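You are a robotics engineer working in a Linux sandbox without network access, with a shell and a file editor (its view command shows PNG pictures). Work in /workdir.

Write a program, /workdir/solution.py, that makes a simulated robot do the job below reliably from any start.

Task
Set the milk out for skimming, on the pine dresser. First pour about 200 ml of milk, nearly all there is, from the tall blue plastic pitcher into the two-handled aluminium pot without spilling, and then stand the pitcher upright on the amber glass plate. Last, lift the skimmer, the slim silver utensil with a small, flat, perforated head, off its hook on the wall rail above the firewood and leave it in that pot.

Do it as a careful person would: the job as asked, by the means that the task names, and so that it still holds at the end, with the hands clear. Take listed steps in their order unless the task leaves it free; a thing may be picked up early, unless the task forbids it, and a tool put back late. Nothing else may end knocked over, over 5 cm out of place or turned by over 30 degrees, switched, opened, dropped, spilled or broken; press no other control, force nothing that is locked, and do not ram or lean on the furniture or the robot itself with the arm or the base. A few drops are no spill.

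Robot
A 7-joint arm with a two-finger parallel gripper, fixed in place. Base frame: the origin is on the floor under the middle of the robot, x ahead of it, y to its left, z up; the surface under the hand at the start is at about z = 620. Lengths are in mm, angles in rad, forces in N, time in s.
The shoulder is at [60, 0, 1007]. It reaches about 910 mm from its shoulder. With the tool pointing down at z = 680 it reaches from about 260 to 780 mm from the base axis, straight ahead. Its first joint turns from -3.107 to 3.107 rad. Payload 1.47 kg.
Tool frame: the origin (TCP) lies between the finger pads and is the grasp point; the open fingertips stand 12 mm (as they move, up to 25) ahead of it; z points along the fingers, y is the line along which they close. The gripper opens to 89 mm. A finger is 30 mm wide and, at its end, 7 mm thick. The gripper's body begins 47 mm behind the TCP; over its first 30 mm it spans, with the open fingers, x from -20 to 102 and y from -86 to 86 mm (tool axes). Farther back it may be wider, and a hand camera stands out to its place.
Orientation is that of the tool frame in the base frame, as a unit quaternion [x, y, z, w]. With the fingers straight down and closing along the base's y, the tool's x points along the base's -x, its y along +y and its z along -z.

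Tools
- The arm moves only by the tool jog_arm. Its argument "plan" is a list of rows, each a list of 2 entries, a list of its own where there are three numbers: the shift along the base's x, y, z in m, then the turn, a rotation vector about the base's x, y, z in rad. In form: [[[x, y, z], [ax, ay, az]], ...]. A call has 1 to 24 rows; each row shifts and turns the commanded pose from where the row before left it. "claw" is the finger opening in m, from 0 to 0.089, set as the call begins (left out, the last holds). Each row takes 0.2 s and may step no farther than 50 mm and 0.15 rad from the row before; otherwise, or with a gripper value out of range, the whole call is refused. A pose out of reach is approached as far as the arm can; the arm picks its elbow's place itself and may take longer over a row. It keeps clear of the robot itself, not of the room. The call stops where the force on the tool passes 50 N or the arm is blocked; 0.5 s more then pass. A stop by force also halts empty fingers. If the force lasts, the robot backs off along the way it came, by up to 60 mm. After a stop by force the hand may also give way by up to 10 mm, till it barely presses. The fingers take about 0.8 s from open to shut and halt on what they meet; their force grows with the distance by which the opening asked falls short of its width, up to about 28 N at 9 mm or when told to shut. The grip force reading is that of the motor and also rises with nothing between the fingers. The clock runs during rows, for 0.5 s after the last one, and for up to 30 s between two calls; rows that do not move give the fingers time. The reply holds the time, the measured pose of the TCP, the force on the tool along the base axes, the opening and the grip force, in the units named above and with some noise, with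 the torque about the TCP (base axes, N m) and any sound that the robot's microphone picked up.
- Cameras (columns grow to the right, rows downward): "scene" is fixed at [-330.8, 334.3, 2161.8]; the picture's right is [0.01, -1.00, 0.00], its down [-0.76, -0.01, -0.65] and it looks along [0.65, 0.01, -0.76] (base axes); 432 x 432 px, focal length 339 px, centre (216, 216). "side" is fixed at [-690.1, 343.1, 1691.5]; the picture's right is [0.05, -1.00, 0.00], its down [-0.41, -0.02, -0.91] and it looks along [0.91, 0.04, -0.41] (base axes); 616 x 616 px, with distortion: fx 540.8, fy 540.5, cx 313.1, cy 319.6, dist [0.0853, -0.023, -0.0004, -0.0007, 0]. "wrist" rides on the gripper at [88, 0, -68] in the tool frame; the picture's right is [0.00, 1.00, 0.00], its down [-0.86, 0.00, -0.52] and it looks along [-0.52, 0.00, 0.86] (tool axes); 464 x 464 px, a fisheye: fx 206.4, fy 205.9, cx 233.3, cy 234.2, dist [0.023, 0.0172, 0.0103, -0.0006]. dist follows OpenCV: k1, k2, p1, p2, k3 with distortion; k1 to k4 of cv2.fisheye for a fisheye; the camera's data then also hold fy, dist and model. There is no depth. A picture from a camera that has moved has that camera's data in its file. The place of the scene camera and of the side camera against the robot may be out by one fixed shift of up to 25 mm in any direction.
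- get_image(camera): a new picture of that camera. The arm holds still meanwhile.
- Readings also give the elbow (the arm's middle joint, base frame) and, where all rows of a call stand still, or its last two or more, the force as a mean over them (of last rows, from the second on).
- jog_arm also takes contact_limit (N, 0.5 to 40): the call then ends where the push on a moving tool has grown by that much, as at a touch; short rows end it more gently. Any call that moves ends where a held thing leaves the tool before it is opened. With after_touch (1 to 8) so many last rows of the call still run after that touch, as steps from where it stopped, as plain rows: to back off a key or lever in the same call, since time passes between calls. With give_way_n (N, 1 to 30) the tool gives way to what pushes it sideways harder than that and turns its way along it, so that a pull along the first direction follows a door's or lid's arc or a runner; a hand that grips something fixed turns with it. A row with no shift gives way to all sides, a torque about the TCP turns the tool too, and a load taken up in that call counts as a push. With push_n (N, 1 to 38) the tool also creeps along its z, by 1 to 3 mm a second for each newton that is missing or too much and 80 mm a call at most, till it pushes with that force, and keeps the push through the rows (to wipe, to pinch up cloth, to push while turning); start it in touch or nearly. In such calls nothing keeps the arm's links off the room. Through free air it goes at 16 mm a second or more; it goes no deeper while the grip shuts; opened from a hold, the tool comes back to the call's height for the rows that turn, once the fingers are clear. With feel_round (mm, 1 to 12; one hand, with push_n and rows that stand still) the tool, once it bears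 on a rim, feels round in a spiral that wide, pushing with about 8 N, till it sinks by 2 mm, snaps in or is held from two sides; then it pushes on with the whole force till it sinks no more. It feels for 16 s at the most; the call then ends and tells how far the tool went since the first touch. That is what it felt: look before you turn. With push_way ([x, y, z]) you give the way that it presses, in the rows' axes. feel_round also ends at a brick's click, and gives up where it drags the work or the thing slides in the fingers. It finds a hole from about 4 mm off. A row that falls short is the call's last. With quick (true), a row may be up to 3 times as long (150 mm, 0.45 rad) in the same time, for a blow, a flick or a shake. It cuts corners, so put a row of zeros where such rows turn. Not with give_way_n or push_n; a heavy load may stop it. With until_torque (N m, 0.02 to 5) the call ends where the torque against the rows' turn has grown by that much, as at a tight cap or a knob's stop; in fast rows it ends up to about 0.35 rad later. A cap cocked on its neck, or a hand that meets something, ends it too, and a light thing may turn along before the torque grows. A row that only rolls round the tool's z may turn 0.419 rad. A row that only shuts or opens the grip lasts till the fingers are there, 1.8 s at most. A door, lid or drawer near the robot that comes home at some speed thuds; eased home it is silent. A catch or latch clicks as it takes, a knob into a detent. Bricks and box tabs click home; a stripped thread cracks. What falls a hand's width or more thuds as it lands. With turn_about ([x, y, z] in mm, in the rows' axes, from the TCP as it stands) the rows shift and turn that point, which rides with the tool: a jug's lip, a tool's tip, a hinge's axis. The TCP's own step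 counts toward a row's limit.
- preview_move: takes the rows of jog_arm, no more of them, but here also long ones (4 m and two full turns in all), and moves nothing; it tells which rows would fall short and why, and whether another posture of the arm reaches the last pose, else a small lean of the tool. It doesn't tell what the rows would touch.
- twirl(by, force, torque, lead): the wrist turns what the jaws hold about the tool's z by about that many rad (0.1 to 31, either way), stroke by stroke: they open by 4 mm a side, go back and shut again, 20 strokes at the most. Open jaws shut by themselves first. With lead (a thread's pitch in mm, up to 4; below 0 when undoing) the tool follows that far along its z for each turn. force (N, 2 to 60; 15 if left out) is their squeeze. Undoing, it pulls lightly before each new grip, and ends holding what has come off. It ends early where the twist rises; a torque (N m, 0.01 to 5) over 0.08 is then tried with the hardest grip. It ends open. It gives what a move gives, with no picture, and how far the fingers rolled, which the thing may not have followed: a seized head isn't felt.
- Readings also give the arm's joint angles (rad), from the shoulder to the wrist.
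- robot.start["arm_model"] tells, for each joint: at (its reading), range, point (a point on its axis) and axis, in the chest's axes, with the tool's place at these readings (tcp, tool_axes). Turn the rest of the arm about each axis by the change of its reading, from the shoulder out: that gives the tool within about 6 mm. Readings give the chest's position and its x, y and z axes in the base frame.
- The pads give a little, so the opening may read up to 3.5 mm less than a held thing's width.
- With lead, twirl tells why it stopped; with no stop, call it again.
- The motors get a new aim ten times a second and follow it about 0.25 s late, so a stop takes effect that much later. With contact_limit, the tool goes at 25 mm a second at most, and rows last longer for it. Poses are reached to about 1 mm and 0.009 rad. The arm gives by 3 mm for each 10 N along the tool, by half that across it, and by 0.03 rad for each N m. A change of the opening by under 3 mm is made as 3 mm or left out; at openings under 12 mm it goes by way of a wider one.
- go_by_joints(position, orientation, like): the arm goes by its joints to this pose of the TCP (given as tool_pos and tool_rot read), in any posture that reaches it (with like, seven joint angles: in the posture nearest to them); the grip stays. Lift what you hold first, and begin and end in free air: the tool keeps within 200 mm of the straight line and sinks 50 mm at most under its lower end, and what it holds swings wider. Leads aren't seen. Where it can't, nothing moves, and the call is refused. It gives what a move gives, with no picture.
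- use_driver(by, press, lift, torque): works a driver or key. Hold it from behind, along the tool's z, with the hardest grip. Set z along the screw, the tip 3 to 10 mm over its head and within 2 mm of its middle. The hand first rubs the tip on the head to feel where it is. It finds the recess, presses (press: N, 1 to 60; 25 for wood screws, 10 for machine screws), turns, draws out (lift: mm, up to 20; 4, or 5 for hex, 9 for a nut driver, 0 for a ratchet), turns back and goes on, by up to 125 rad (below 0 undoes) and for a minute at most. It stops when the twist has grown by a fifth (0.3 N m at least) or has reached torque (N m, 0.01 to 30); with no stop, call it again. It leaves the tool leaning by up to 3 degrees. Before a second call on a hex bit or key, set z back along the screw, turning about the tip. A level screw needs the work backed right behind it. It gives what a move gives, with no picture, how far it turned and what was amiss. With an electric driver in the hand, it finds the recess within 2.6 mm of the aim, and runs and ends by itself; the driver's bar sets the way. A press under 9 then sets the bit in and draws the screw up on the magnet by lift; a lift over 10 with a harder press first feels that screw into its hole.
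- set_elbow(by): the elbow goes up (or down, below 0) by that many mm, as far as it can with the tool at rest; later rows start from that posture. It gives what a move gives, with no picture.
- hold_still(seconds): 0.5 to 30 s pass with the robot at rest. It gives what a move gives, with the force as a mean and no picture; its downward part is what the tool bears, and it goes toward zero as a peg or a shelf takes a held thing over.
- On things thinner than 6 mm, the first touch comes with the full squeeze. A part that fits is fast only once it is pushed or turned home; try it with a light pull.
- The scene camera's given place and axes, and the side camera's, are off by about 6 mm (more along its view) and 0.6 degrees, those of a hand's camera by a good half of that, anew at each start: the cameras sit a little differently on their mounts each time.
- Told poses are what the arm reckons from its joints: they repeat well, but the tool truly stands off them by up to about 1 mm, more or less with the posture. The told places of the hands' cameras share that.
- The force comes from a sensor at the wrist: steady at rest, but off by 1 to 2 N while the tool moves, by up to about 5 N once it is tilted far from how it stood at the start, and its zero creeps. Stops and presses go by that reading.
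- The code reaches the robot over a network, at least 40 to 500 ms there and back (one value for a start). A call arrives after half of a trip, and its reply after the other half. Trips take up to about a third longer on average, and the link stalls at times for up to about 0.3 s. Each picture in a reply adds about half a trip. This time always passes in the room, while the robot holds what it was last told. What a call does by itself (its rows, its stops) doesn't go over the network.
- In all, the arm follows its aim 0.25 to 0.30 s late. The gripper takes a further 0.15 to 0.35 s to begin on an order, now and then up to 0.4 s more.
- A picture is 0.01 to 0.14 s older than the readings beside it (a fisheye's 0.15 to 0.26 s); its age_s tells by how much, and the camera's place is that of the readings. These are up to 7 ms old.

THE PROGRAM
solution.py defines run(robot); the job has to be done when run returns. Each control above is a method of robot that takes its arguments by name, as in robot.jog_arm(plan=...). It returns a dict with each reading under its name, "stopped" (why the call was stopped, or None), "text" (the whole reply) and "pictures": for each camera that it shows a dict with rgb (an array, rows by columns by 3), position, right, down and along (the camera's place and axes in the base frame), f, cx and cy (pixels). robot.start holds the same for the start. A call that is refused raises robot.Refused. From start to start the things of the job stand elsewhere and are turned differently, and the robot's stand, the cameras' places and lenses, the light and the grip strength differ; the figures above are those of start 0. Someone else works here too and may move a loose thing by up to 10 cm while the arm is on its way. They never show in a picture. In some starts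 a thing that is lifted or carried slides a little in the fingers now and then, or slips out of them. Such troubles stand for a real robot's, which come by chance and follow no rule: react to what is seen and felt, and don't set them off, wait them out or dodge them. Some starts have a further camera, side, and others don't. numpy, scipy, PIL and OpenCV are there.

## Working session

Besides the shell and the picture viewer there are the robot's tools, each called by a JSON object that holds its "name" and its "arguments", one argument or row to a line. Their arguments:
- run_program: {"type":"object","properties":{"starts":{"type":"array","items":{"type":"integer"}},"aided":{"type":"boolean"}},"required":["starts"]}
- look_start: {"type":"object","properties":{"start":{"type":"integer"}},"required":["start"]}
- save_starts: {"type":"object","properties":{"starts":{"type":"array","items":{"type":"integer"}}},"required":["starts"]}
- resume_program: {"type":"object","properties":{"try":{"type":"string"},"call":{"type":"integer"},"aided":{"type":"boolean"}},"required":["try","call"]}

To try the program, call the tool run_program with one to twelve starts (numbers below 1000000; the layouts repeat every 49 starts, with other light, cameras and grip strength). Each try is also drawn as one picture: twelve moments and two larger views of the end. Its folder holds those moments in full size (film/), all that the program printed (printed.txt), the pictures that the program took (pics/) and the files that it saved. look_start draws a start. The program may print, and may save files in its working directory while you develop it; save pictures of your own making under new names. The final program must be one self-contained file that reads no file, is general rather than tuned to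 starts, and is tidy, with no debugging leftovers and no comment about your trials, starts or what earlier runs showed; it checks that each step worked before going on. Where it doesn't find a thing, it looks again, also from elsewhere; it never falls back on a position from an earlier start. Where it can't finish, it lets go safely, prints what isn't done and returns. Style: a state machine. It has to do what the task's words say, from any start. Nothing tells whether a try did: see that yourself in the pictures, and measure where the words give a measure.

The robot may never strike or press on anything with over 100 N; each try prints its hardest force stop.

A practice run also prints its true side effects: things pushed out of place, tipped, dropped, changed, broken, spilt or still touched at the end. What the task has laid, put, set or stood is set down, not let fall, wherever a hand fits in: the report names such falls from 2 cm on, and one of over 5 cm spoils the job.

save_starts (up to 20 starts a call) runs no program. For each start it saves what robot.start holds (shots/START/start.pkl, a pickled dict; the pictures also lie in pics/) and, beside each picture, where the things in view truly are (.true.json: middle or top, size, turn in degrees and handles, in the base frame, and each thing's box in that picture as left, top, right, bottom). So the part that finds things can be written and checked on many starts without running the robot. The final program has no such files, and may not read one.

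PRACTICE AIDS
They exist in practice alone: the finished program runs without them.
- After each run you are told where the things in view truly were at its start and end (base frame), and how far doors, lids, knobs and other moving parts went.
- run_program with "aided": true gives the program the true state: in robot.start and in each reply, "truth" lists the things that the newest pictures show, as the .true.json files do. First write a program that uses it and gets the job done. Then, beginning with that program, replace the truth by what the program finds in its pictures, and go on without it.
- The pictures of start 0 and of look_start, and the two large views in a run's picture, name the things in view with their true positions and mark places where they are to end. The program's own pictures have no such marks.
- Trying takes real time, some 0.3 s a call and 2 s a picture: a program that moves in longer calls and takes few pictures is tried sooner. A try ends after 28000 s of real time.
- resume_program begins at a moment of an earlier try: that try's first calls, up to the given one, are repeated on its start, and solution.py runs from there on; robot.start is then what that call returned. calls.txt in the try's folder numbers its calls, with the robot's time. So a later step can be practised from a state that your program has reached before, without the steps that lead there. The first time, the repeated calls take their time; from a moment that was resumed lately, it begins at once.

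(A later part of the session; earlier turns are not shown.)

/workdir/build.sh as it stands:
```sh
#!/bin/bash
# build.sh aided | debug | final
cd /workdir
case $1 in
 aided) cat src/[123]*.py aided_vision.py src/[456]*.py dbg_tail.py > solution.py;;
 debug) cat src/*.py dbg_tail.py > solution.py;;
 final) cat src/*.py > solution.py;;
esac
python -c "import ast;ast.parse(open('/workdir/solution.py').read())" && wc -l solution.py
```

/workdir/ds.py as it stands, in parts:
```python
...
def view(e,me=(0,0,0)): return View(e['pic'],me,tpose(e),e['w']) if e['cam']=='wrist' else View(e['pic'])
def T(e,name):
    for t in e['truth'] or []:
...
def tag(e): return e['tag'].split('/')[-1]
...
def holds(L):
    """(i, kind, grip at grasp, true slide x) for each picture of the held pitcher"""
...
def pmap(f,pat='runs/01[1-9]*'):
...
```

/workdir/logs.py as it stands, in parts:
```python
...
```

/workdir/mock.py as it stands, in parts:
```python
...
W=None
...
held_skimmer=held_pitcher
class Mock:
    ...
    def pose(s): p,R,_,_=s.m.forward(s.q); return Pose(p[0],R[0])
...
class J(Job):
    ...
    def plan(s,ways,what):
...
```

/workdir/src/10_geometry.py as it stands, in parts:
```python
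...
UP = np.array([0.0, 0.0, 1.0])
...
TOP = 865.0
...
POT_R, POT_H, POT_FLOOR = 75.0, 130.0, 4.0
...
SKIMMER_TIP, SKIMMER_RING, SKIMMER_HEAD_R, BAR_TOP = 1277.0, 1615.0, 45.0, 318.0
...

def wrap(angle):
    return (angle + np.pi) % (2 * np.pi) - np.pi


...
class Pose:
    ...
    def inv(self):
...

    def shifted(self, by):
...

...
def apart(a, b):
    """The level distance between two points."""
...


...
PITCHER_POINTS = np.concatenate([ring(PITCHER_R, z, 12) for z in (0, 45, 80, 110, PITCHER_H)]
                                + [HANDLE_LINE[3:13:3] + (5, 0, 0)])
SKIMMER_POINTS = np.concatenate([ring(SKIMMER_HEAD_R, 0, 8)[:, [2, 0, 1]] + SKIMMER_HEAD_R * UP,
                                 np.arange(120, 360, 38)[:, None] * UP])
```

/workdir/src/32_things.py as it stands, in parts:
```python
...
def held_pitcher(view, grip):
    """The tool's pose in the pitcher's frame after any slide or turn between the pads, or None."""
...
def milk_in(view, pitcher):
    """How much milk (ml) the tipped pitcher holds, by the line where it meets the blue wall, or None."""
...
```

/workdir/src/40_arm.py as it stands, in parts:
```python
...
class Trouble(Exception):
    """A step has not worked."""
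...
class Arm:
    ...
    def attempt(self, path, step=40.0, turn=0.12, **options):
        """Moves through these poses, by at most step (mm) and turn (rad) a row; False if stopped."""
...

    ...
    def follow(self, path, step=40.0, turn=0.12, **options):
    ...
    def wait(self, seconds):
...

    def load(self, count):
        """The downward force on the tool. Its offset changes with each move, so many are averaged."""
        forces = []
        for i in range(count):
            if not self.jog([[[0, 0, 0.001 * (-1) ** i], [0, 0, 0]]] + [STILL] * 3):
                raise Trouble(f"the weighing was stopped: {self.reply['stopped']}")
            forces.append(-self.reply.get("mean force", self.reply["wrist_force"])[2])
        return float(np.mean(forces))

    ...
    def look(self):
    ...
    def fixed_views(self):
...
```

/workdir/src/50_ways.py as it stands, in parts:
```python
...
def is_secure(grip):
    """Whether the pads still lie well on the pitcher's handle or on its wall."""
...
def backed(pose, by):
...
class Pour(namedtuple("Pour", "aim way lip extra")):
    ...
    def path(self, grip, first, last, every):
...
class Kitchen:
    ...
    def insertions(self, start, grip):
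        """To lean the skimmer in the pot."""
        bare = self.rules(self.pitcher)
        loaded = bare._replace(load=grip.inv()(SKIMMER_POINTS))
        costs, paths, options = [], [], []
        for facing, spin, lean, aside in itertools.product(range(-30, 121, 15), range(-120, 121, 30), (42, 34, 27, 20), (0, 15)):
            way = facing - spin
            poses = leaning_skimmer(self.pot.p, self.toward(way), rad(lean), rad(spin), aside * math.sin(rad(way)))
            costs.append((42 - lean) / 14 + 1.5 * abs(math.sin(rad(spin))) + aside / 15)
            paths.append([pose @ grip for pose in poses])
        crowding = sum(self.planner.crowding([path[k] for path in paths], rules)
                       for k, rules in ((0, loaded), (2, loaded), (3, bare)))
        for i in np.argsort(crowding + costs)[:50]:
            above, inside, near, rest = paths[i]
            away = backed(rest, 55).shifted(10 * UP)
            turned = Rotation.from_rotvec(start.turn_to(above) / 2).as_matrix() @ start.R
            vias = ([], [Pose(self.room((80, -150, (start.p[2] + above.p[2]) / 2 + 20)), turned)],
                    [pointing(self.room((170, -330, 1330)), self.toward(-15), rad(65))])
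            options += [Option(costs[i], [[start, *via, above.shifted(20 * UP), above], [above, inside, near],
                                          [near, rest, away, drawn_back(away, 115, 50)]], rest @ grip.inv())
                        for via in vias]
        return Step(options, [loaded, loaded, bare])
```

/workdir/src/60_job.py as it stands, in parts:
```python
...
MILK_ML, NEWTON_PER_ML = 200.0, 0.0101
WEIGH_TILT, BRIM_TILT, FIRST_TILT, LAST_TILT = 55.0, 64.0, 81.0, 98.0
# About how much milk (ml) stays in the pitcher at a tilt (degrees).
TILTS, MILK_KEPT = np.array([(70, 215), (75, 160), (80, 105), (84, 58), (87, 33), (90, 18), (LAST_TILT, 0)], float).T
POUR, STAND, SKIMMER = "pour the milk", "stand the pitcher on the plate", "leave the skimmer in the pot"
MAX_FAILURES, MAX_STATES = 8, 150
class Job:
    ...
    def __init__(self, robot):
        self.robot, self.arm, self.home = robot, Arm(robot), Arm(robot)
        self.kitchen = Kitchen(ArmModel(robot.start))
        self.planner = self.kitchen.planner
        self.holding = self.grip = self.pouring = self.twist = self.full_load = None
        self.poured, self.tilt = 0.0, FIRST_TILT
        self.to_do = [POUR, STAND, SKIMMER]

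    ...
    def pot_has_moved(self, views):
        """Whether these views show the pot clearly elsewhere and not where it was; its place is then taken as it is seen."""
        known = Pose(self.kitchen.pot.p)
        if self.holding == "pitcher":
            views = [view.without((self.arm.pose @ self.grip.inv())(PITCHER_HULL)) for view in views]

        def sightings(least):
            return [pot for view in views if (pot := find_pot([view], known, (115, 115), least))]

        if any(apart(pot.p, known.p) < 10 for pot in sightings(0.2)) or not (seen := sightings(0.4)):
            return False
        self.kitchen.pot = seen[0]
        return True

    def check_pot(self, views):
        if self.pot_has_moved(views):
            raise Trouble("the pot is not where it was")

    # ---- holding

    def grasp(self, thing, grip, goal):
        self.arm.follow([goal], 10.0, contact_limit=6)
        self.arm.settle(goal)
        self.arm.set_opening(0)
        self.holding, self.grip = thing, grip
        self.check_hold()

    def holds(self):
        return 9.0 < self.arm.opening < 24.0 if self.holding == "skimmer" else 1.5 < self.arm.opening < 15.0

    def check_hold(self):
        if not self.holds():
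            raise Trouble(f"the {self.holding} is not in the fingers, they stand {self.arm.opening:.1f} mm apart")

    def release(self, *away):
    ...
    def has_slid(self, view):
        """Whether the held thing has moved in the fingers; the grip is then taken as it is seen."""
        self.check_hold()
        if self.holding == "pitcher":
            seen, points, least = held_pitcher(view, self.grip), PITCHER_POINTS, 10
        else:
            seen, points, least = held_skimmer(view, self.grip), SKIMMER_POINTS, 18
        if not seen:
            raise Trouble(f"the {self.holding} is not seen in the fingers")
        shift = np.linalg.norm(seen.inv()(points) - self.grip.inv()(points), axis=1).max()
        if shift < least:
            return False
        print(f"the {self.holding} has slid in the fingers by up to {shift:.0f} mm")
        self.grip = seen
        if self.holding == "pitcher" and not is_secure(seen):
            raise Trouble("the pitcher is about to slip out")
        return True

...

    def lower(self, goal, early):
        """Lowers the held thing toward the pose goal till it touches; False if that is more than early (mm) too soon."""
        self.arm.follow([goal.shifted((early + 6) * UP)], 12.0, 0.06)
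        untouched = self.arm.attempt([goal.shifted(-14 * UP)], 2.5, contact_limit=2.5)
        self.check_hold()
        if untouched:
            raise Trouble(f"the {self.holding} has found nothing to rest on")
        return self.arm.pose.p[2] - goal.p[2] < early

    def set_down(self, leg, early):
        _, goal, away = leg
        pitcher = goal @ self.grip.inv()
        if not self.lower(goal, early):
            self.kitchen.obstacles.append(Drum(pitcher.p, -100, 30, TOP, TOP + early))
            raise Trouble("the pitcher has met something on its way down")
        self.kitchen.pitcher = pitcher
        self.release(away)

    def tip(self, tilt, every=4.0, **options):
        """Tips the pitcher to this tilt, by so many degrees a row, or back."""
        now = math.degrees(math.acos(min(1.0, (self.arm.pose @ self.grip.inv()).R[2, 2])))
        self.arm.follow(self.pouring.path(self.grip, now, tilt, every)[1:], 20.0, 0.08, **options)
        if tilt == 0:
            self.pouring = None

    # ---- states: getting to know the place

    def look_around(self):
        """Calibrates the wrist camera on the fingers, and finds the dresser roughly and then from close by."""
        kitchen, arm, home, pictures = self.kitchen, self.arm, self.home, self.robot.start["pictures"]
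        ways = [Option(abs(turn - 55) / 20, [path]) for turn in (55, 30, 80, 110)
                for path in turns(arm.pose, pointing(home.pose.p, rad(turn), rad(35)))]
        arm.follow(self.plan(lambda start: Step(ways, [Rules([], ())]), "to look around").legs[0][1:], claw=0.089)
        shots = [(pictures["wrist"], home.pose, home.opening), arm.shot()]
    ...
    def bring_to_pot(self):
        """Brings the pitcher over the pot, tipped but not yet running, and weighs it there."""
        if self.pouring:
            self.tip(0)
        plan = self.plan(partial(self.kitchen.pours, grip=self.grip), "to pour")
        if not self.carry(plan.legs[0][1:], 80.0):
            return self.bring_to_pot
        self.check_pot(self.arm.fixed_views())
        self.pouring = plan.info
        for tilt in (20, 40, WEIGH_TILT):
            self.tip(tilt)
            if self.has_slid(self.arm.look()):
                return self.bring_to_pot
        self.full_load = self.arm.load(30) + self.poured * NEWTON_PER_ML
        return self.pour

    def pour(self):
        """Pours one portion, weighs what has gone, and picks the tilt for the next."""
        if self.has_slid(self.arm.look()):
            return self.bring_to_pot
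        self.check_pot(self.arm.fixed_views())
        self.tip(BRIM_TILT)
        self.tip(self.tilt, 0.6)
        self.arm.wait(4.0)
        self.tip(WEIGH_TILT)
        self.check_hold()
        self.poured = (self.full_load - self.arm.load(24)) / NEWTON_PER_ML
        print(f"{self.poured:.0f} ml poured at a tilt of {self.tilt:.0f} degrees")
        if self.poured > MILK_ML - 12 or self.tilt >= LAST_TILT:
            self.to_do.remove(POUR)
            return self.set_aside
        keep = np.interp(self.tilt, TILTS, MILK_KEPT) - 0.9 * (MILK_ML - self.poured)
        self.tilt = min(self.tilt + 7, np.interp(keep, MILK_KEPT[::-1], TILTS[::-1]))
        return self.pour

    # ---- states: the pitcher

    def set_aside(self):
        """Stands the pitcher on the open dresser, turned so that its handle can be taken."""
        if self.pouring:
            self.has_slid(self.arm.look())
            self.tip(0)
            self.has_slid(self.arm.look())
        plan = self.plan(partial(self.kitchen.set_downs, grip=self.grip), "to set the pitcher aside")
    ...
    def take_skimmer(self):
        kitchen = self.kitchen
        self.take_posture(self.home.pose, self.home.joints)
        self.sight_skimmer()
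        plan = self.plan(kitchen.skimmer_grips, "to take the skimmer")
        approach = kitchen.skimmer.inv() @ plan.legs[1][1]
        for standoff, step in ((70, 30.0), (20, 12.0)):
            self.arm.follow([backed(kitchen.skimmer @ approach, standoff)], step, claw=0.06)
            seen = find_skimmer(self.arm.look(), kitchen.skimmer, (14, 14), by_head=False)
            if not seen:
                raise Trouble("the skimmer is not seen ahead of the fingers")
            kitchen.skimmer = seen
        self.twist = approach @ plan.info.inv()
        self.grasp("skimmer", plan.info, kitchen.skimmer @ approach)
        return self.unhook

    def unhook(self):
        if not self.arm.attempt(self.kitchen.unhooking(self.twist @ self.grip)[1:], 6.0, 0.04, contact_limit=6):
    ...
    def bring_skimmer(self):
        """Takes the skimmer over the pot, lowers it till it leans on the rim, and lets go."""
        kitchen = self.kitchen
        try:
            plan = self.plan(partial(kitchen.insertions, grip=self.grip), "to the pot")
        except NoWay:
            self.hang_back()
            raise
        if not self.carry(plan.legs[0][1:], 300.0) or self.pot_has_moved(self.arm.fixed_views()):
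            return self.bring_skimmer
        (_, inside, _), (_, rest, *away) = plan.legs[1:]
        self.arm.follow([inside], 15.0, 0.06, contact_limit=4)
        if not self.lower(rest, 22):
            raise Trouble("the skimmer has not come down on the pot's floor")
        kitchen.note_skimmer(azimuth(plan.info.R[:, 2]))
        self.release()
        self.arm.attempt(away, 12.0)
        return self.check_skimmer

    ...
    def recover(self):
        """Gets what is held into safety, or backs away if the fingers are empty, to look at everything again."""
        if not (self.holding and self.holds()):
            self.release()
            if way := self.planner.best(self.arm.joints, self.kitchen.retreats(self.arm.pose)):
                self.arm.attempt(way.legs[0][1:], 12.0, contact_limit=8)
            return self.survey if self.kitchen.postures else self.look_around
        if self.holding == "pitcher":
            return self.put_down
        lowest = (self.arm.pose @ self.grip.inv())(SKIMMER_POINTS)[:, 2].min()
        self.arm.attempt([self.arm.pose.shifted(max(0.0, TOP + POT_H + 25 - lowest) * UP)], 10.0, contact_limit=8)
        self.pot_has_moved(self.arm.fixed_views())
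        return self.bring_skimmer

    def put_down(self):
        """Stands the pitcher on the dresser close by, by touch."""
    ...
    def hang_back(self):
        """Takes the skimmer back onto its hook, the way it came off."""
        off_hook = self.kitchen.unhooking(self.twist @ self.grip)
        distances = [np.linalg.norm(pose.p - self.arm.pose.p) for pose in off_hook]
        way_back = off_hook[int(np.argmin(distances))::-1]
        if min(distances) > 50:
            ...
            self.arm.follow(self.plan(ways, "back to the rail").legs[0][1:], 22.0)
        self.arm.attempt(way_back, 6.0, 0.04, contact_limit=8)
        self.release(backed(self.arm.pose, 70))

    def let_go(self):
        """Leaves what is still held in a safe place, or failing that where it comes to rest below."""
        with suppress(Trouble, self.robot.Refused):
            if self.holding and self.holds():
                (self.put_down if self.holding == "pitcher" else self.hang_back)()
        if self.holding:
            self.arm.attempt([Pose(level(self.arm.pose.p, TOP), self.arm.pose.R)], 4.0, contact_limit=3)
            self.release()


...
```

```bash
cd /workdir; cat mock.py dbg_tail.py ds.py tr.sh
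```

```text
"""Kinematic stand-in for the robot with a tiny world: mock.py [mode] layouts...  modes: plain, move (things shifted), events"""
import sys,time,io,contextlib,glob,os
os.environ['OMP_NUM_THREADS']='1'
G=globals()
for f in sorted(glob.glob('src/*.py')): exec(compile(open(f).read(),f,'exec'),G)
import tab2
from mont import load
np.set_printoptions(precision=2,suppress=True,linewidth=170)
class View:
    def __init__(s,pic,err=None,tool=None,w=None): s.tool=tool; s.at=tool and tool(CAMERA_AT)
    def without(s,*a): return s
W=None
N=lambda mm:np.r_[W.rng.normal(size=2)*mm,0]
find_mount_error=lambda s:np.zeros(3); find_camera_error=lambda *a:np.zeros(3)
guess_room=lambda a:W.room@yawed(N(20),W.rng.normal()*.03); find_room=lambda a,b,c:W.room@yawed(N(6),W.rng.normal()*.01); refine_room=lambda *a:W.room@yawed(N(2),0)
find_pitcher=lambda *a:W.pitcher.shifted(N(1.5)); find_pot=lambda *a:W.pot.shifted(N(1.5)); find_plate=lambda *a:W.plate+N(2)
find_skimmer=lambda *a,**k:W.skimmer; skimmer_in_pot=lambda v,p:apart(W.skimmer((0,0,45)),W.pot.p)<60
held_pitcher=lambda v,g:W.grip if W.slid else g
held_skimmer=held_pitcher
class Mock:
    class Refused(Exception): pass
    def __init__(s,n,mode):
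        s.rng=np.random.default_rng(n); T=tab2.truth(n%49); s.mode=mode
        s.start=load(n%49); s.m=ArmModel(s.start); s.q=np.array(s.m.at)[None]; s.w=89; s.calls=0; s.pics=0; s.out=[]
        k=T['skimmer']; s.room=yawed((*k['centre'][:2],0),rad(k['yaw']+90))@Pose((-402,520,0)); s.skimmer=s.room@Pose((402,-520,SKIMMER_TIP))
        t=T['water pitcher']; h=rad(t['yaw']); s.pitcher=yawed(level(t['centre'],TOP)-17*heading(h),h)
        t=T['milk boiler']; s.pot=yawed(level(t['centre'],TOP),rad(t['yaw'])); s.plate=level(T['amber plate']['centre'],TOP)
        s.held=s.grip=None; s.slid=False; s.milk=s.rng.uniform(195,260); s.fill=s.milk; s.when=s.rng.integers(8,220) if mode=='events' else -1
        if mode=='move': s.move()
    def move(s):
        what=s.rng.choice(['pitcher','pot','plate'] if s.held!='pitcher' else ['pot','plate'])
        for _ in range(200):
            d=s.rng.uniform(50,100)*heading(s.rng.uniform(0,6.28)); P={'pitcher':s.pitcher.p,'pot':s.pot.p,'plate':s.plate}; R={'pitcher':70,'pot':100,'plate':108}
            new=P[what]+d; x,y,_=s.room.inv()(new); r={'pitcher':55,'pot':78,'plate':108}[what]
            if r<x<463-r and y>r and all(apart(new,P[o])>R[o]+R[what] for o in P if o!=what) and apart(s.pitcher.p,s.plate)>60:
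                setattr(s,what,new if what=='plate' else getattr(s,what).shifted(d)); s.out.append(f'<{what} to {x:.0f},{y:.0f}>'); return
    @property
    def pose(s): p,R,_,_=s.m.forward(s.q); return Pose(p[0],R[0])
    def rep(s,**k):
        P=s.pose; s.calls+=1
        if s.calls==s.when: s.move()
        return {'tool_pos':P.p,'tool_rot':Rotation.from_matrix(P.R).as_quat(),'joint angles':s.q[0],'gripper_width':s.w,'stopped':None,'wrist_force':[0,0,-s.milk*.0101+s.rng.normal()*.22],**k}
    def jog_arm(s,plan,claw=None,contact_limit=None):
        P=s.pose
        if claw==0:
            s.w=0; s.slid=False
            for what,w in(('pitcher',6),('skimmer',18)):
                g=getattr(s,what).inv()@P
                if np.linalg.norm(g.p[:2])<(100 if w==6 else 20) and 0<g.p[2]<(140 if w==6 else 330): s.held,s.grip,s.w=what,g,w
        elif claw:
            s.w=claw*1000
            if s.held=='pitcher': s.drop()
            s.held=None
        p,R=P.p[None],P.R[None]
        for d,w in plan:
            assert np.linalg.norm(d)<=.05 and np.linalg.norm(w)<=.15
            for _ in range(3):
                p=p+np.array(d)*1000/3; R=Rotation.from_rotvec(np.array(w)/3).as_matrix()@R
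                for _ in range(2): s.q,off=s.m.step_toward(s.q,p,R)
            if s.held:
                setattr(s,s.held,s.pose@s.grip.inv())
                if s.held=='pitcher':
                    tilt=np.degrees(np.arccos(min(1,s.pitcher.R[2,2]))); s.milk=min(s.milk,np.interp(tilt,[60,*TILTS],[400,*MILK_KEPT])); low=s.pitcher(PITCHER_POINTS)[:,2].min()
                else: low=s.skimmer(SKIMMER_POINTS)[:,2].min()
                if contact_limit and d[2]<0 and low<TOP+(4 if s.held=='skimmer' or apart(s.pitcher.p,s.plate)<60 else 0): return s.rep(stopped='touch')
                if s.mode=='events' and np.linalg.norm(d)>.008 and s.rng.random()<.025:
                    s.slid=True; s.out.append('<slide>'); s.grip=s.grip.shifted(s.rng.uniform(4,12)*UP)@yawed((0,0,0),0,rad(s.rng.uniform(-8,3)))
                    if s.held=='pitcher' and s.grip.p[2]>138 and tilt<20: s.drop(); s.held=None; s.w=0; s.out.append('<slip>'); return s.rep(stopped='left')
        return s.rep()
    def drop(s): s.pitcher=yawed(level(s.pitcher.p,TOP+5*(apart(s.pitcher.p,s.plate)<60)),azimuth(s.pitcher.R[:,0]))
    def go_by_joints(s,like,**k): s.out.append(f'[J{np.abs(s.q-like).max():.1f}]'); s.q=np.array([like]); return s.rep()
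    def hold_still(s,seconds): return s.rep()
    def get_image(s,camera): s.pics+=1; return {'pictures':{camera:None}}
class J(Job):
    def __init__(s,r): Job.__init__(s,r); s.out=r.out
    def plan(s,ways,what):
        try: c=Job.plan(s,ways,what)
        except Trouble as e: s.out.append('FAIL('+what+')'); raise
        if 'look' not in what or c.cost>3: s.out.append(f'{what.split()[-1][:4]} {c.cost:.0f}'+(f' L{np.degrees(np.arccos(c.info.R[2,2])):.0f} w{np.degrees(wrap(azimuth(c.info.R[:,2])-s.kitchen.toward(0))):.0f} v{len(c.legs[0])} q{s.arm.joints[5]:.1f}' if what=='to the pot' else ''))
        return c
def one(a):
    global W
    n,mode=a; t0=time.time(); W=Mock(n,mode); j=J(W); o=io.StringIO()
    with contextlib.redirect_stdout(o): j.run()
    tr=[l[:70] for l in o.getvalue().split('\n') if ': ' in l and 'no clear' not in l]
    return f"{n} {' '.join(j.out)} {time.time()-t0:.0f}s p{W.pics} ml{W.fill-W.milk:.0f} {tr or ''}"
if __name__=='__main__':
    import multiprocessing as mp
    with mp.Pool(2) as p:
        for l in p.imap(one,[(int(x),sys.argv[1]) for x in sys.argv[2:] or range(49)]): print(l,flush=True)


# ---- practice only: logs every call and picture
import pickle, sys, time, traceback
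_run = run
class _Proxy:
    def __init__(s, robot):
        s._r = robot; s.Refused = robot.Refused; s.start = robot.start; s.log = []; s.trace = []; s.last = robot.start; s.n = 0
        s.seen = {}
        s._pics(robot.start, 'start')
    def _pics(s, rep, tag):
        if 'note' in globals(): note(rep)
        for cam, pic in (rep.get('pictures') or {}).items():
            pic = dict(pic); pic['png'] = cv2.imencode('.png', pic.pop('rgb'))[1]
            s.log.append(dict(tag=tag, cam=cam, pic=pic, call=s.n, truth=rep.get('truth'), tool_pos=s.last['tool_pos'], tool_rot=s.last['tool_rot'],
                              w=s.last['gripper_width'], q=s.last['joint angles']))
        for t in rep.get('truth') or []:
            if t['name'] not in ('water pitcher', 'milk boiler', 'amber plate', 'skimmer'): continue
            o = s.seen.get(t['name']); s.seen[t['name']] = t
            if not o or np.abs(np.subtract(o['centre'], t['centre'])).max() > 1.5:
                s.trace.append(f"      truth {t['name']} {t['centre']} yaw {t.get('yaw')} tilt {t.get('tilt')} z {t.get('foot_top_z')}")
    def __getattr__(s, name):
        f = getattr(s._r, name)
        def call(**k):
            tags = [fr.name for fr in traceback.extract_stack()[:-1] if fr.name not in ('run', '<module>', 'shot', 'wait', 'picture', 'views_from', 'fixed_views', '<listcomp>', 'jog', 'attempt', 'look', '_run', '_run_code', '_run_module_as_main', 'follow')]
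            tag = '/'.join(tags[-2:])
            rep = f(**k); s.n += 1
            if 'tool_pos' in rep: s.last = rep
            opt = {a: b for a, b in k.items() if a != 'plan'}
            s.trace.append(f"{s.n} t{rep.get('t', 0):.0f} {tag} {name[:3]}{len(k.get('plan', []))} {opt or ''} p{np.round(s.last['tool_pos'])} w{s.last['gripper_width']} g{s.last['grasp_force']} F{s.last.get('mean force', s.last['wrist_force'])} T{s.last['ft_torque']} {rep.get('stopped') or ''} {rep.get('sound') or ''}"
                           + (' ' + ' | '.join(l for l in rep['text'].split('\n') if any(x in l for x in ('sound', 'heard', 'short', 'left', 'slip', 'slid'))) if 'text' in rep else ''))
            s._pics(rep, tag)
            return rep
        return call
def run(robot):
    P = _Proxy(robot); t0 = time.process_time()
    try:
        _run(P)
    except Exception:
        print(' < '.join(f'{f.name}:{f.lineno}' for f in traceback.extract_tb(sys.exc_info()[2])[:2:-1]), repr(sys.exc_info()[1]))
    finally:
        print(f'calls {P.n} pics {len(P.log)} cpu {time.process_time() - t0:.0f} t {P.last["t"]}')
        pickle.dump(dict(log=P.log, start={k: v for k, v in robot.start.items() if k != 'pictures'}), open('log.pkl', 'wb'))
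        open('trace.txt', 'w').write('\n'.join(P.trace) + '\n')
"""dataset helpers for the vision work"""
import glob,sys,os,time,pickle
G=globals()
for f in ['src/10_geometry.py','src/20_planner.py']+sorted(glob.glob('src/3*.py')): exec(compile(open(f).read(),f,'exec'),G)
import tab2
from scipy.optimize import least_squares
from mont import mont,save,load
from logs import loadrun
np.set_printoptions(precision=1,suppress=True,linewidth=170)
def tpose(e): return Pose(e['tool_pos'],Rotation.from_quat(e['tool_rot']).as_matrix())
def view(e,me=(0,0,0)): return View(e['pic'],me,tpose(e),e['w']) if e['cam']=='wrist' else View(e['pic'])
def T(e,name):
    for t in e['truth'] or []:
        if name in t['name']: return t
def true_room(things):
    k=[t for t in things if t['name']=='skimmer'][0]; return yawed((*k['centre'][:2],0),rad(k['yaw']+90))@Pose((-402,520,0))
def true_pitcher(t): h=rad(t['yaw']); return yawed(level(t['centre'],t['centre'][2]-70)-17*heading(h),h)
def runs(*ns):
    for d in sorted(glob.glob('runs/*/log.pkl')):
        d=d[:-8]; n=int(d[5:8])
        if (n in ns if ns else n>=9):
            s,L=loadrun(d)
            yield d[5:].replace('_start','/'),s,L
def tag(e): return e['tag'].split('/')[-1]
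def start_views(s):
    tool=tpose(s); return [View(p,(0,0,0),tool,s['gripper_width']) if c=='wrist' else View(p) for c,p in s['pictures'].items()]
def draw(im,v,pts,c=(0,255,0),sc=1):
    for u in v.project(np.reshape(pts,(-1,3))): cv2.circle(im,tuple(((u+.5)*sc-.5).round().astype(int).tolist()),1 if sc>1 else 0,c,-1)
def mount(name,L):
    f='v/mount.pkl'; C=pickle.load(open(f,'rb')) if os.path.exists(f) else {}
    if name not in C:
        C[name]=find_mount_error([(e['pic'],tpose(e),e['w']) for e in L if e['cam']=='wrist' and e['w']>87][:3]); pickle.dump(C,open(f,'wb'))
    return C[name]
def rect(v,c,z,half,step=1.5,R=np.eye(3)):
    u=np.arange(half,-half,-step); P=level(c,z)+u[:,None,None]*R[:,0]+u[None,:,None]*R[:,1]; uv=v.project(P).astype(np.float32)
    im=cv2.remap(np.clip(np.sqrt((np.exp(v.logs)-12).clip(0)/255)*330-50,0,255).astype(np.uint8),uv[...,0],uv[...,1],cv2.INTER_CUBIC); im[cv2.remap(v.clear,uv[...,0],uv[...,1],cv2.INTER_NEAREST)==0]//=3
    return im
def slid(grip,x): return grip@yawed((x[0],0,x[1]),0,rad(x[2]))
def holds(L):
    """(i, kind, grip at grasp, true slide x) for each picture of the held pitcher"""
    grip=None; out=[]
    for i,e in enumerate(L):
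        if e['cam']!='wrist': continue
        t=T(e,'pitcher')
        if tag(e) in('pitcher_in_place','take_pitcher') and t:
            tool=tpose(e); P=true_pitcher(t); kind='rim' if 'rim' in e['tag'] else 'handle'
            goal=tool.shifted(-70*UP) if kind=='rim' else Pose(tool((0,0,65)),tool.R)
            grip=P.inv()@goal; x=np.zeros(6)
        elif grip and e['w']<15 and t:
            def pose(x): return tpose(e)@(grip@Pose((x[0],x[3],x[1]),Rotation.from_rotvec(rad(np.array([x[4],x[2],x[5]]))).as_matrix())).inv()
            def res(x):
                P=pose(x); zs=P(np.vstack([ring(50,0,36),ring(50,140,36),HANDLE_LINE+(5,0,0)]))[:,2]
                return np.r_[P((17,0,70))-t['centre'],1.5*(np.degrees(np.arccos(P.R[2,2]))-t['tilt']),.3*np.degrees(wrap(azimuth(P.R[:,0])-rad(t['yaw']))),x[:3]*.02,x[3:]*.25]
            x=min((least_squares(res,x0) for x0 in (x,x+[0,0,8,0,0,0],x-[0,0,8,0,0,0])),key=lambda f:f.cost).x
            out.append((i,kind,grip,x.copy(),pose(x)))
        elif e['w']>30: grip=None
    return out
def the_room(L): return true_room([T(e,'skimmer') for e in L if T(e,'skimmer')])
def pmap(f,pat='runs/01[1-9]*'):
    import multiprocessing as mp
    G['_f']=f
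    with mp.Pool(2) as p:
        for o in p.imap(_one,[d[:-8] for d in sorted(glob.glob(pat+'/log.pkl'))]):
            if o: print(o,flush=True)
def _one(d):
    s,L=loadrun(d); n=d[5:].replace('_start','/')
    for e in L: e['run']=n
    me=find_mount_error([(e['pic'],tpose(e),e['w']) for e in L if e['cam']=='wrist' and e['w']>87][:2])
    o=G['_f'](n,L,me); return o and f"{n:7} {o}"
def pick(L,*tags,cam='wrist'): return [e for e in L if tag(e) in tags and (cam is None or e['cam']==cam)]
def skimmer_holds(L):
    """(index, planned grip, true grip) for each picture of the held skimmer"""
    out=[]; planned=None
    for i,e in enumerate(L):
        if e['cam']!='wrist': continue
        t=T(e,'skimmer')
        if tag(e)=='take_skimmer' and t:
            sk=yawed(level(t['centre'],SKIMMER_TIP),rad(t['yaw']+90)); g=sk.inv()@tpose(e)@Pose((0,0,20)); lean=np.arccos(-g.R[2,2]); lean=rad(round(np.degrees(lean)/8)*8)
            h=g((0,0,8))[2]; h=270-round((270-h)/12)*12; planned=pointing((0,0,h),0,lean)@Pose((0,0,-BAR_DEPTH))
        elif 9<e['w']<24 and t and planned and tag(e) in('unhook','carry'):
            def pose(x): return tpose(e)@(planned@Pose((0,0,8))@yawed((0,0,0),0,rad(x[1]))@Pose((0,0,-8))).shifted(x[0]*UP+(x[2],0,0)).inv()
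            def res(x): P=pose(x); return np.r_[P((-4,0,176))-t['centre'],2*(np.degrees(np.arccos(P.R[2,2]))-t['tilt']),x*[.02,.02,.1]]
            x=least_squares(res,np.zeros(3)).x; out.append((i,planned,x,pose(x)))
    return out
#!/bin/bash
# tr.sh rundir from to [width]: compact trace
grep -v -E "get0|load jog|hol0 \{'seconds': 0.5" $1/trace.txt | sed -E "s/ +/ /g; s/\.0,/,/g; s/\.0\]/]/g; s/stopped in row/STOP/; s/the force on the tool changed.*/touch/; s/contact_limit/cl/; s/_run_module_as_main.//; s/water pitcher/pit/; s/ T\[[^]]*\]//; s/ truth//" | awk -v a=$2 -v b=$3 '/^[0-9]/{n=$1} n>=a&&n<=b' | cut -c1-${4:-150}
```

```bash
cd /workdir; cat > t7.py <<'E'
from ds import *
def f(n,L,me):
    out=[]
    for i,kind,grip,x,P in holds(L):
        e=L[i]
        if kind!='rim': continue
        true=np.degrees(np.arccos(P.R[2,2]))
        if true<45: continue
        v=view(e,me); g=held_pitcher(v,grip)
        tl=lambda g:np.degrees(np.arccos((v.tool@g.inv()).R[2,2]))
        out.append(f"{T(e,'pitcher')['tilt']:.0f}:{tl(grip)-T(e,'pitcher')['tilt']:+.1f}/{(tl(g)-T(e,'pitcher')['tilt']) if g else 99:+.1f}")
    return ' '.join(out)
pmap(f,'runs/01[356]*')
E
time python t7.py
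```

```text
013/62  55:-0.0/-1.0 55:+0.1/-1.0 55:+0.4/-0.9 55:+0.2/-1.1
013/69  55:+0.1/-1.2 55:+0.1/-1.2 55:-0.1/-1.1 55:+0.3/-0.5
013/76  55:-0.1/-0.5 55:-0.1/-0.6 54:+0.6/+0.0 54:+0.8/+0.0
015/100 55:+0.0/-15.4 55:+1.3/+0.1 55:+1.3/+0.0 56:+0.2/-0.5 58:-1.5/-0.6
015/111 55:+0.2/-0.4 55:+0.2/-0.6 55:+0.0/-0.8 55:+0.7/-0.1 55:+0.7/-0.7 55:-0.1/-0.9 54:+0.9/-0.8 55:-0.1/-0.9 54:+1.0/-0.5 55:-0.2/-0.4 54:+0.8/-0.2 55:+0.3/-0.7 54:+1.3/-0.2
015/115 56:-1.1/-1.1 55:-0.1/-0.2 55:-0.3/-0.8 55:-0.4/-0.9
015/133 55:+0.1/-1.3 55:+0.1/-1.4 55:+0.5/-1.1 55:+0.5/-1.2
015/145 55:-0.4/-0.9 55:-0.4/-0.7 55:-0.4/-1.0 55:-0.3/-1.2
015/88  52:+3.0/-0.5 56:+3.3/-1.3 56:+3.3/-1.5 55:+3.8/-1.4 55:+4.0/-0.4
016/100 55:-0.1/-1.3 55:-0.2/-1.3 55:+0.0/-1.2 54:+0.6/-0.7
016/111 55:+0.2/-0.8 55:+0.2/-0.8 55:+0.5/-0.6 55:+0.4/-1.0
016/112 55:-0.1/-1.4 54:+0.9/-1.1 52:+2.9/-1.3 58:+1.6/-1.3 58:+1.6/-1.6 57:+2.5/-1.4
016/113 55:+0.2/-0.6 55:+0.2/-0.8 55:+0.2/-0.8 55:+0.5/-0.7
016/114 55:-0.3/-1.0 55:-0.3/-1.7 55:+0.1/-0.4 53:+1.8/-0.5 52:+2.6/-0.3
016/116 53:+2.3/-2.3 56:+3.7/-1.3 56:+3.7/-1.8 49:+10.8/-1.1 55:+11.4/-0.1 55:+11.3/-0.1 56:+10.7/-0.5
016/119 55:+0.2/-1.0 55:+0.3/-0.9 55:+0.1/-1.1 55:+0.2/-1.0 55:+0.4/-0.8
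016/120 57:-1.4/+0.4 57:-1.6/+0.3 56:-1.0/+0.6 57:-1.8/+0.2 57:-1.6/-0.1
016/121 55:-0.4/-2.0 55:-0.4/-2.1 55:+0.2/-0.8 55:-0.2/-1.2
016/122 55:+0.2/-0.2 55:+0.2/-0.5 55:+0.4/-1.0 55:+0.3/-1.2 55:+0.4/-1.1
016/123 55:+0.3/-0.9 54:+1.3/-0.4 54:+1.3/-0.9 53:+2.1/-0.8 53:+2.5/-0.9
016/124 54:+1.0/-1.3 53:+2.0/-1.4 53:+6.0/-1.1 53:+6.0/-1.2 52:+7.5/-1.2 62:+2.3/-1.4 57:+1.7/-1.4 57:+1.7/-1.4 57:+1.6/-1.2
real	0m44.382s
user	1m20.542s
sys	0m2.058s
```

```bash
cd /workdir; cat > t7.py <<'E'
from ds import *
def f(n,L,me):
    out=[]
    for i,kind,grip,x,P in holds(L):
        e=L[i]
        if kind!='rim' or tag(e)!='pour': continue
        v=view(e,me); g=held_pitcher(v,grip)
        a,b,c=milk_in(v,v.tool@grip.inv()),milk_in(v,v.tool@g.inv()),milk_in(v,P)
        j=[k for k in holds(L) if k[0]<i][-1]; v0=view(L[j[0]],me); d=milk_in(v0,v0.tool@held_pitcher(v0,grip).inv())
        return ' '.join(f'{q or 0:.0f}' for q in (a,b,c,d))
pmap(f,'runs/01[356]*')
E
time python t7.py | tee v/o.txt; python -c "
import numpy as np
a=np.array([l.split()[1:] for l in open('/workdir/v/o.txt')],float); a[a==0]=np.nan; print(np.nanmean(a,0),np.nanstd(a,0))"
```

```text
013/62  210 219 216 271
013/69  219 217 216 279
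013/76  216 212 216 281
015/100 209 224 222 290
015/111 207 214 213 263
015/115 216 219 216 266
015/133 210 219 209 286
015/145 225 224 207 278
015/88  0 234 218 328
016/100 210 220 208 280
016/111 209 218 209 217
016/112 201 222 224 311
016/113 214 222 215 284
016/114 209 232 211 324
016/116 0 231 222 283
016/119 215 221 209 283
016/120 226 208 212 248
016/121 214 231 211 273
016/122 214 219 213 217
016/123 208 227 222 274
016/124 193 225 238 295
[211.84210526 221.80952381 215.57142857 277.66666667] [ 7.35751072  6.50727833  7.0140772  26.81565522]
real	1m5.344s
user	2m4.078s
sys	0m1.351s
```

```bash
cd /workdir; cp -r src src_old3; python - <<'E'
import re
p='src/60_job.py'; s=open(p).read()
def rep(a,b,n=1):
    global s
    assert s.count(a)==n,(a,s.count(a)); s=s.replace(a,b)
rep('''WEIGH_TILT, BRIM_TILT, FIRST_TILT, LAST_TILT = 55.0, 64.0, 81.0, 98.0
# About how much milk (ml) stays in the pitcher at a tilt (degrees).
TILTS, MILK_KEPT = np.array([(70, 215), (75, 160), (80, 105), (84, 58), (87, 33), (90, 18), (LAST_TILT, 0)], float).T
''','''WEIGH_TILT, BRIM_TILT, LAST_TILT = 55.0, 64.0, 98.0
# About how much milk (ml) stays in the pitcher at a tilt (degrees).
TILTS, MILK_KEPT = np.array([(69, 235), (74, 165), (79, 98), (82, 63), (84, 43), (86, 26), (87, 19), (89, 10),
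                             (LAST_TILT, 0)], float).T
''')
rep('''        self.holding = self.grip = self.pouring = self.twist = self.full_load = None
        self.poured, self.tilt = 0.0, FIRST_TILT
''','''        # What is held, by which grip the ways are planned, and which grip was last seen.
        self.holding = self.grip = self.seen = self.twist = None
        self.pouring = self.fill = self.full_load = None
        self.poured, self.to_pour = 0.0, MILK_ML
''')
rep('''    # ---- holding

''','''    # ---- holding

    @property
    def held(self):
        """The pose of the thing in the fingers."""
        return self.arm.pose @ self.grip.inv()

''')
rep("(self.arm.pose @ self.grip.inv())(PITCHER_HULL)","self.held(PITCHER_HULL)",2)
rep('''            seen, points, least = held_pitcher(view, self.grip), PITCHER_POINTS, 10
        else:
            seen, points, least = held_skimmer(view, self.grip), SKIMMER_POINTS, 18
        if not seen:
            raise Trouble(f"the {self.holding} is not seen in the fingers")
        shift = np.linalg.norm(seen.inv()(points) - self.grip.inv()(points), axis=1).max()
        if shift < least:
            return False
        print(f"the {self.holding} has slid in the fingers by up to {shift:.0f} mm")
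        self.grip = seen
        if self.holding == "pitcher" and not is_secure(seen):
''','''            self.seen, points, least = held_pitcher(view, self.grip), PITCHER_POINTS, 10
        else:
            self.seen, points, least = held_skimmer(view, self.grip), SKIMMER_POINTS, 12
        if not self.seen:
            raise Trouble(f"the {self.holding} is not seen in the fingers")
        shift = np.linalg.norm(self.seen.inv()(points) - self.grip.inv()(points), axis=1).max()
        if shift < least:
            return False
        print(f"the {self.holding} has slid in the fingers by up to {shift:.0f} mm")
        self.grip = self.seen
        if self.holding == "pitcher" and not is_secure(self.grip):
''')
a=s.index("    def lower(self"); b=s.index("    # ---- states: getting to know")
s=s[:a]+'''    def lower(self, goal, early):
        """Lowers the held thing by feel, from early (mm) over the pose goal to a little under it; whether it has touched."""
        self.arm.follow([goal.shifted((early + 6) * UP)], 12.0, 0.06)
        untouched = self.arm.attempt([goal.shifted(-14 * UP)], 2.5, contact_limit=2.5)
        self.check_hold()
        return not untouched

    def set_down(self, leg, early):
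        _, goal, away = leg
        pitcher = goal @ self.grip.inv()
        if not self.lower(goal, early):
            raise Trouble("the pitcher has found nothing to rest on")
        if self.arm.pose.p[2] > goal.p[2] + early:
            self.kitchen.obstacles.append(Drum(pitcher.p, -100, 30, TOP, TOP + early))
            raise Trouble("the pitcher has met something on its way down")
        self.kitchen.pitcher = pitcher
        self.release(away)

    def tip(self, tilt, every=4.0, **options):
        """Tips the pitcher to this tilt, by so many degrees a row, or back."""
        self.arm.follow(self.pouring.path(self.grip, tilt_of(self.held), tilt, every)[1:], 20.0, 0.08, **options)
        if tilt == 0:
            self.pouring = None

    def skimmer_over_pot(self):
        return apart(self.held(HEAD_MIDDLE), self.kitchen.pot.p) < POT_R

    def skimmer_height(self):
        """How high the held skimmer's lowest point is over the dresser."""
        return self.held(SKIMMER_POINTS)[:, 2].min() - TOP

'''+s[b:]
rep("self.full_load = self.arm.load(30) + self.poured","self.full_load = self.arm.load() + self.poured")
a=s.index("    def pour(self"); b=s.index("    # ---- states: the pitcher")
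s=s[:a]+'''    def pour(self):
        """Tips the pitcher till only the surplus stays in it; the tilt reached and the weight tell how much has gone."""
        view = self.arm.look()
        if self.has_slid(view):
            return self.bring_to_pot
        self.check_pot(self.arm.fixed_views())
        self.grip = self.seen
        self.fill = self.fill or np.clip(milk_in(view, self.held) or 1.1 * MILK_ML, MILK_ML, 1.25 * MILK_ML)
        tilt = np.interp(self.fill - self.to_pour, MILK_KEPT[::-1], TILTS[::-1])
        self.tip(BRIM_TILT)
        self.tip(tilt, 0.6)
        self.arm.wait(4.0)
        tipped, self.poured = self.arm.pose, MILK_ML
        self.tip(WEIGH_TILT)
        by_weight = (self.full_load - self.arm.load()) / NEWTON_PER_ML
        self.has_slid(self.arm.look())
        by_tilt = self.fill - np.interp(tilt_of(tipped @ self.seen.inv()), TILTS, MILK_KEPT)
        self.poured = (by_tilt + by_weight) / 2
        print(f"of {self.fill:.0f} ml, {by_tilt:.0f} are poured by the tilt and {by_weight:.0f} by weight")
        if self.poured < MILK_ML - 10 and tilt < LAST_TILT:
            self.to_pour = by_tilt + MILK_ML - self.poured
            return self.pour
        self.to_do.remove(POUR)
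        return self.set_aside

'''+s[b:]
rep('''        if self.pouring:
            self.has_slid(self.arm.look())
            self.tip(0)
''','''        if self.pouring:
            self.tip(0)
''')
rep('''        self.grasp("skimmer", plan.info, kitchen.skimmer @ approach)
''','''        self.grasp("skimmer", plan.info, kitchen.skimmer @ approach)
        self.grip = held_skimmer(self.arm.look(), self.grip, just_gripped=True)
        kitchen.skimmer = self.held @ self.twist.inv()
''')
rep('''        if not self.lower(rest, 22):
            raise Trouble("the skimmer has not come down on the pot's floor")
''','''        if not self.lower(rest, 22):
            self.has_slid(self.arm.look())
        if not self.skimmer_over_pot() or self.skimmer_height() > POT_FLOOR + 22:
            raise Trouble("the skimmer has not come down on the pot's floor")
''')
rep('''        lowest = (self.arm.pose @ self.grip.inv())(SKIMMER_POINTS)[:, 2].min()
        self.arm.attempt([self.arm.pose.shifted(max(0.0, TOP + POT_H + 25 - lowest) * UP)], 10.0, contact_limit=8)
''','''        self.arm.attempt([self.arm.pose.shifted(max(0.0, POT_H + 25 - self.skimmer_height()) * UP)], 10.0, contact_limit=8)
        self.has_slid(self.arm.look())
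''')
rep('''"""Takes the skimmer back onto its hook, the way it came off."""''','''"""Takes the skimmer back onto its hook, the way it came off, and lets go if the hook bears it."""''')
rep('''        self.arm.attempt(way_back, 6.0, 0.04, contact_limit=8)
        self.release(backed(self.arm.pose, 70))
''','''        self.arm.attempt(way_back, 6.0, 0.04, contact_limit=8)
        if self.arm.attempt([self.arm.pose.shifted(-25 * UP)], 2.5, contact_limit=2.5):
            self.arm.attempt(off_hook[-1:], 6.0, 0.04, contact_limit=8)
            raise Trouble("the skimmer has missed its hook")
        self.release(backed(self.arm.pose, 70))
''')
rep('''            if self.holding and self.holds():
                (self.put_down if self.holding == "pitcher" else self.hang_back)()
''','''            if self.holding == "pitcher" and self.holds():
                self.put_down()
            elif self.holding and self.holds() and not self.skimmer_over_pot():
                self.hang_back()
''')
open(p,'w').write(s)

p='src/10_geometry.py'; s=open(p).read()
rep('''def wrap(angle):''','''def tilt_of(pose):
    """How far the z of this pose leans from the vertical, in degrees."""
    return math.degrees(math.acos(np.clip(pose.R[2, 2], -1, 1)))


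def wrap(angle):''')
open(p,'w').write(s)

p='src/40_arm.py'; s=open(p).read()
rep("def load(self, count):","def load(self):")
rep("for i in range(count):","for i in range(16):")
rep("0.001 * (-1) ** i","0.004 * (-1) ** i")
open(p,'w').write(s)

p='src/50_ways.py'; s=open(p).read()
rep("(42 - lean) / 14","abs(lean - 35) / 12")
open(p,'w').write(s)

p='mock.py'; s=open(p).read()
rep("held_skimmer=held_pitcher","held_skimmer=lambda v,g,just_gripped=False:held_pitcher(v,g); milk_in=lambda v,p:W.milk+W.rng.normal()*6")
rep("s.rng.uniform(195,260)","s.rng.uniform(210,235)")
rep("                if contact_limit and d[2]<0 and low<","                if contact_limit==2.5 and d[2]<0 and s.held=='skimmer' and 1200<low<SKIMMER_TIP-5: return s.rep(stopped='hook')\n                if contact_limit and d[2]<0 and low<")
open(p,'w').write(s)
E
time python mock.py plain 0 1 2 12 13 39 2>&1 | cut -c1-260; ./build.sh debug
```

```text
0 rim 5 pour 1 asid 9 hand 9 plat 4 [J2.2] skim 24 pot 10 L27 w-60 v4 q0.9 look 5 32s p50 ml200 
1 rim 6 pour 0 asid 3 [J1.0] hand 3 plat 0 [J2.2] skim 7 pot 0 L34 w90 v3 q0.3 16s p50 ml201 
2 rim 8 pour 2 asid 3 hand 7 plat 1 [J3.3] skim 17 pot 4 L34 w120 v3 q0.2 21s p48 ml200 
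12 look 4 rim 5 pour 1 asid 8 hand 8 plat 4 [J2.2] skim 17 pot 3 L34 w90 v3 q0.6 30s p53 ml193 
13 rim 6 pour 2 asid 5 hand 6 plat 2 [J3.3] skim 11 pot 4 L34 w120 v4 q0.4 13s p55 ml200 
39 rim 6 pour 2 asid 4 hand 6 plat 3 [J3.3] skim 16 pot 6 L27 w105 v4 q0.5 16s p49 ml210 
1571 solution.py
real	1m5.600s
user	2m3.480s
sys	0m0.761s
```

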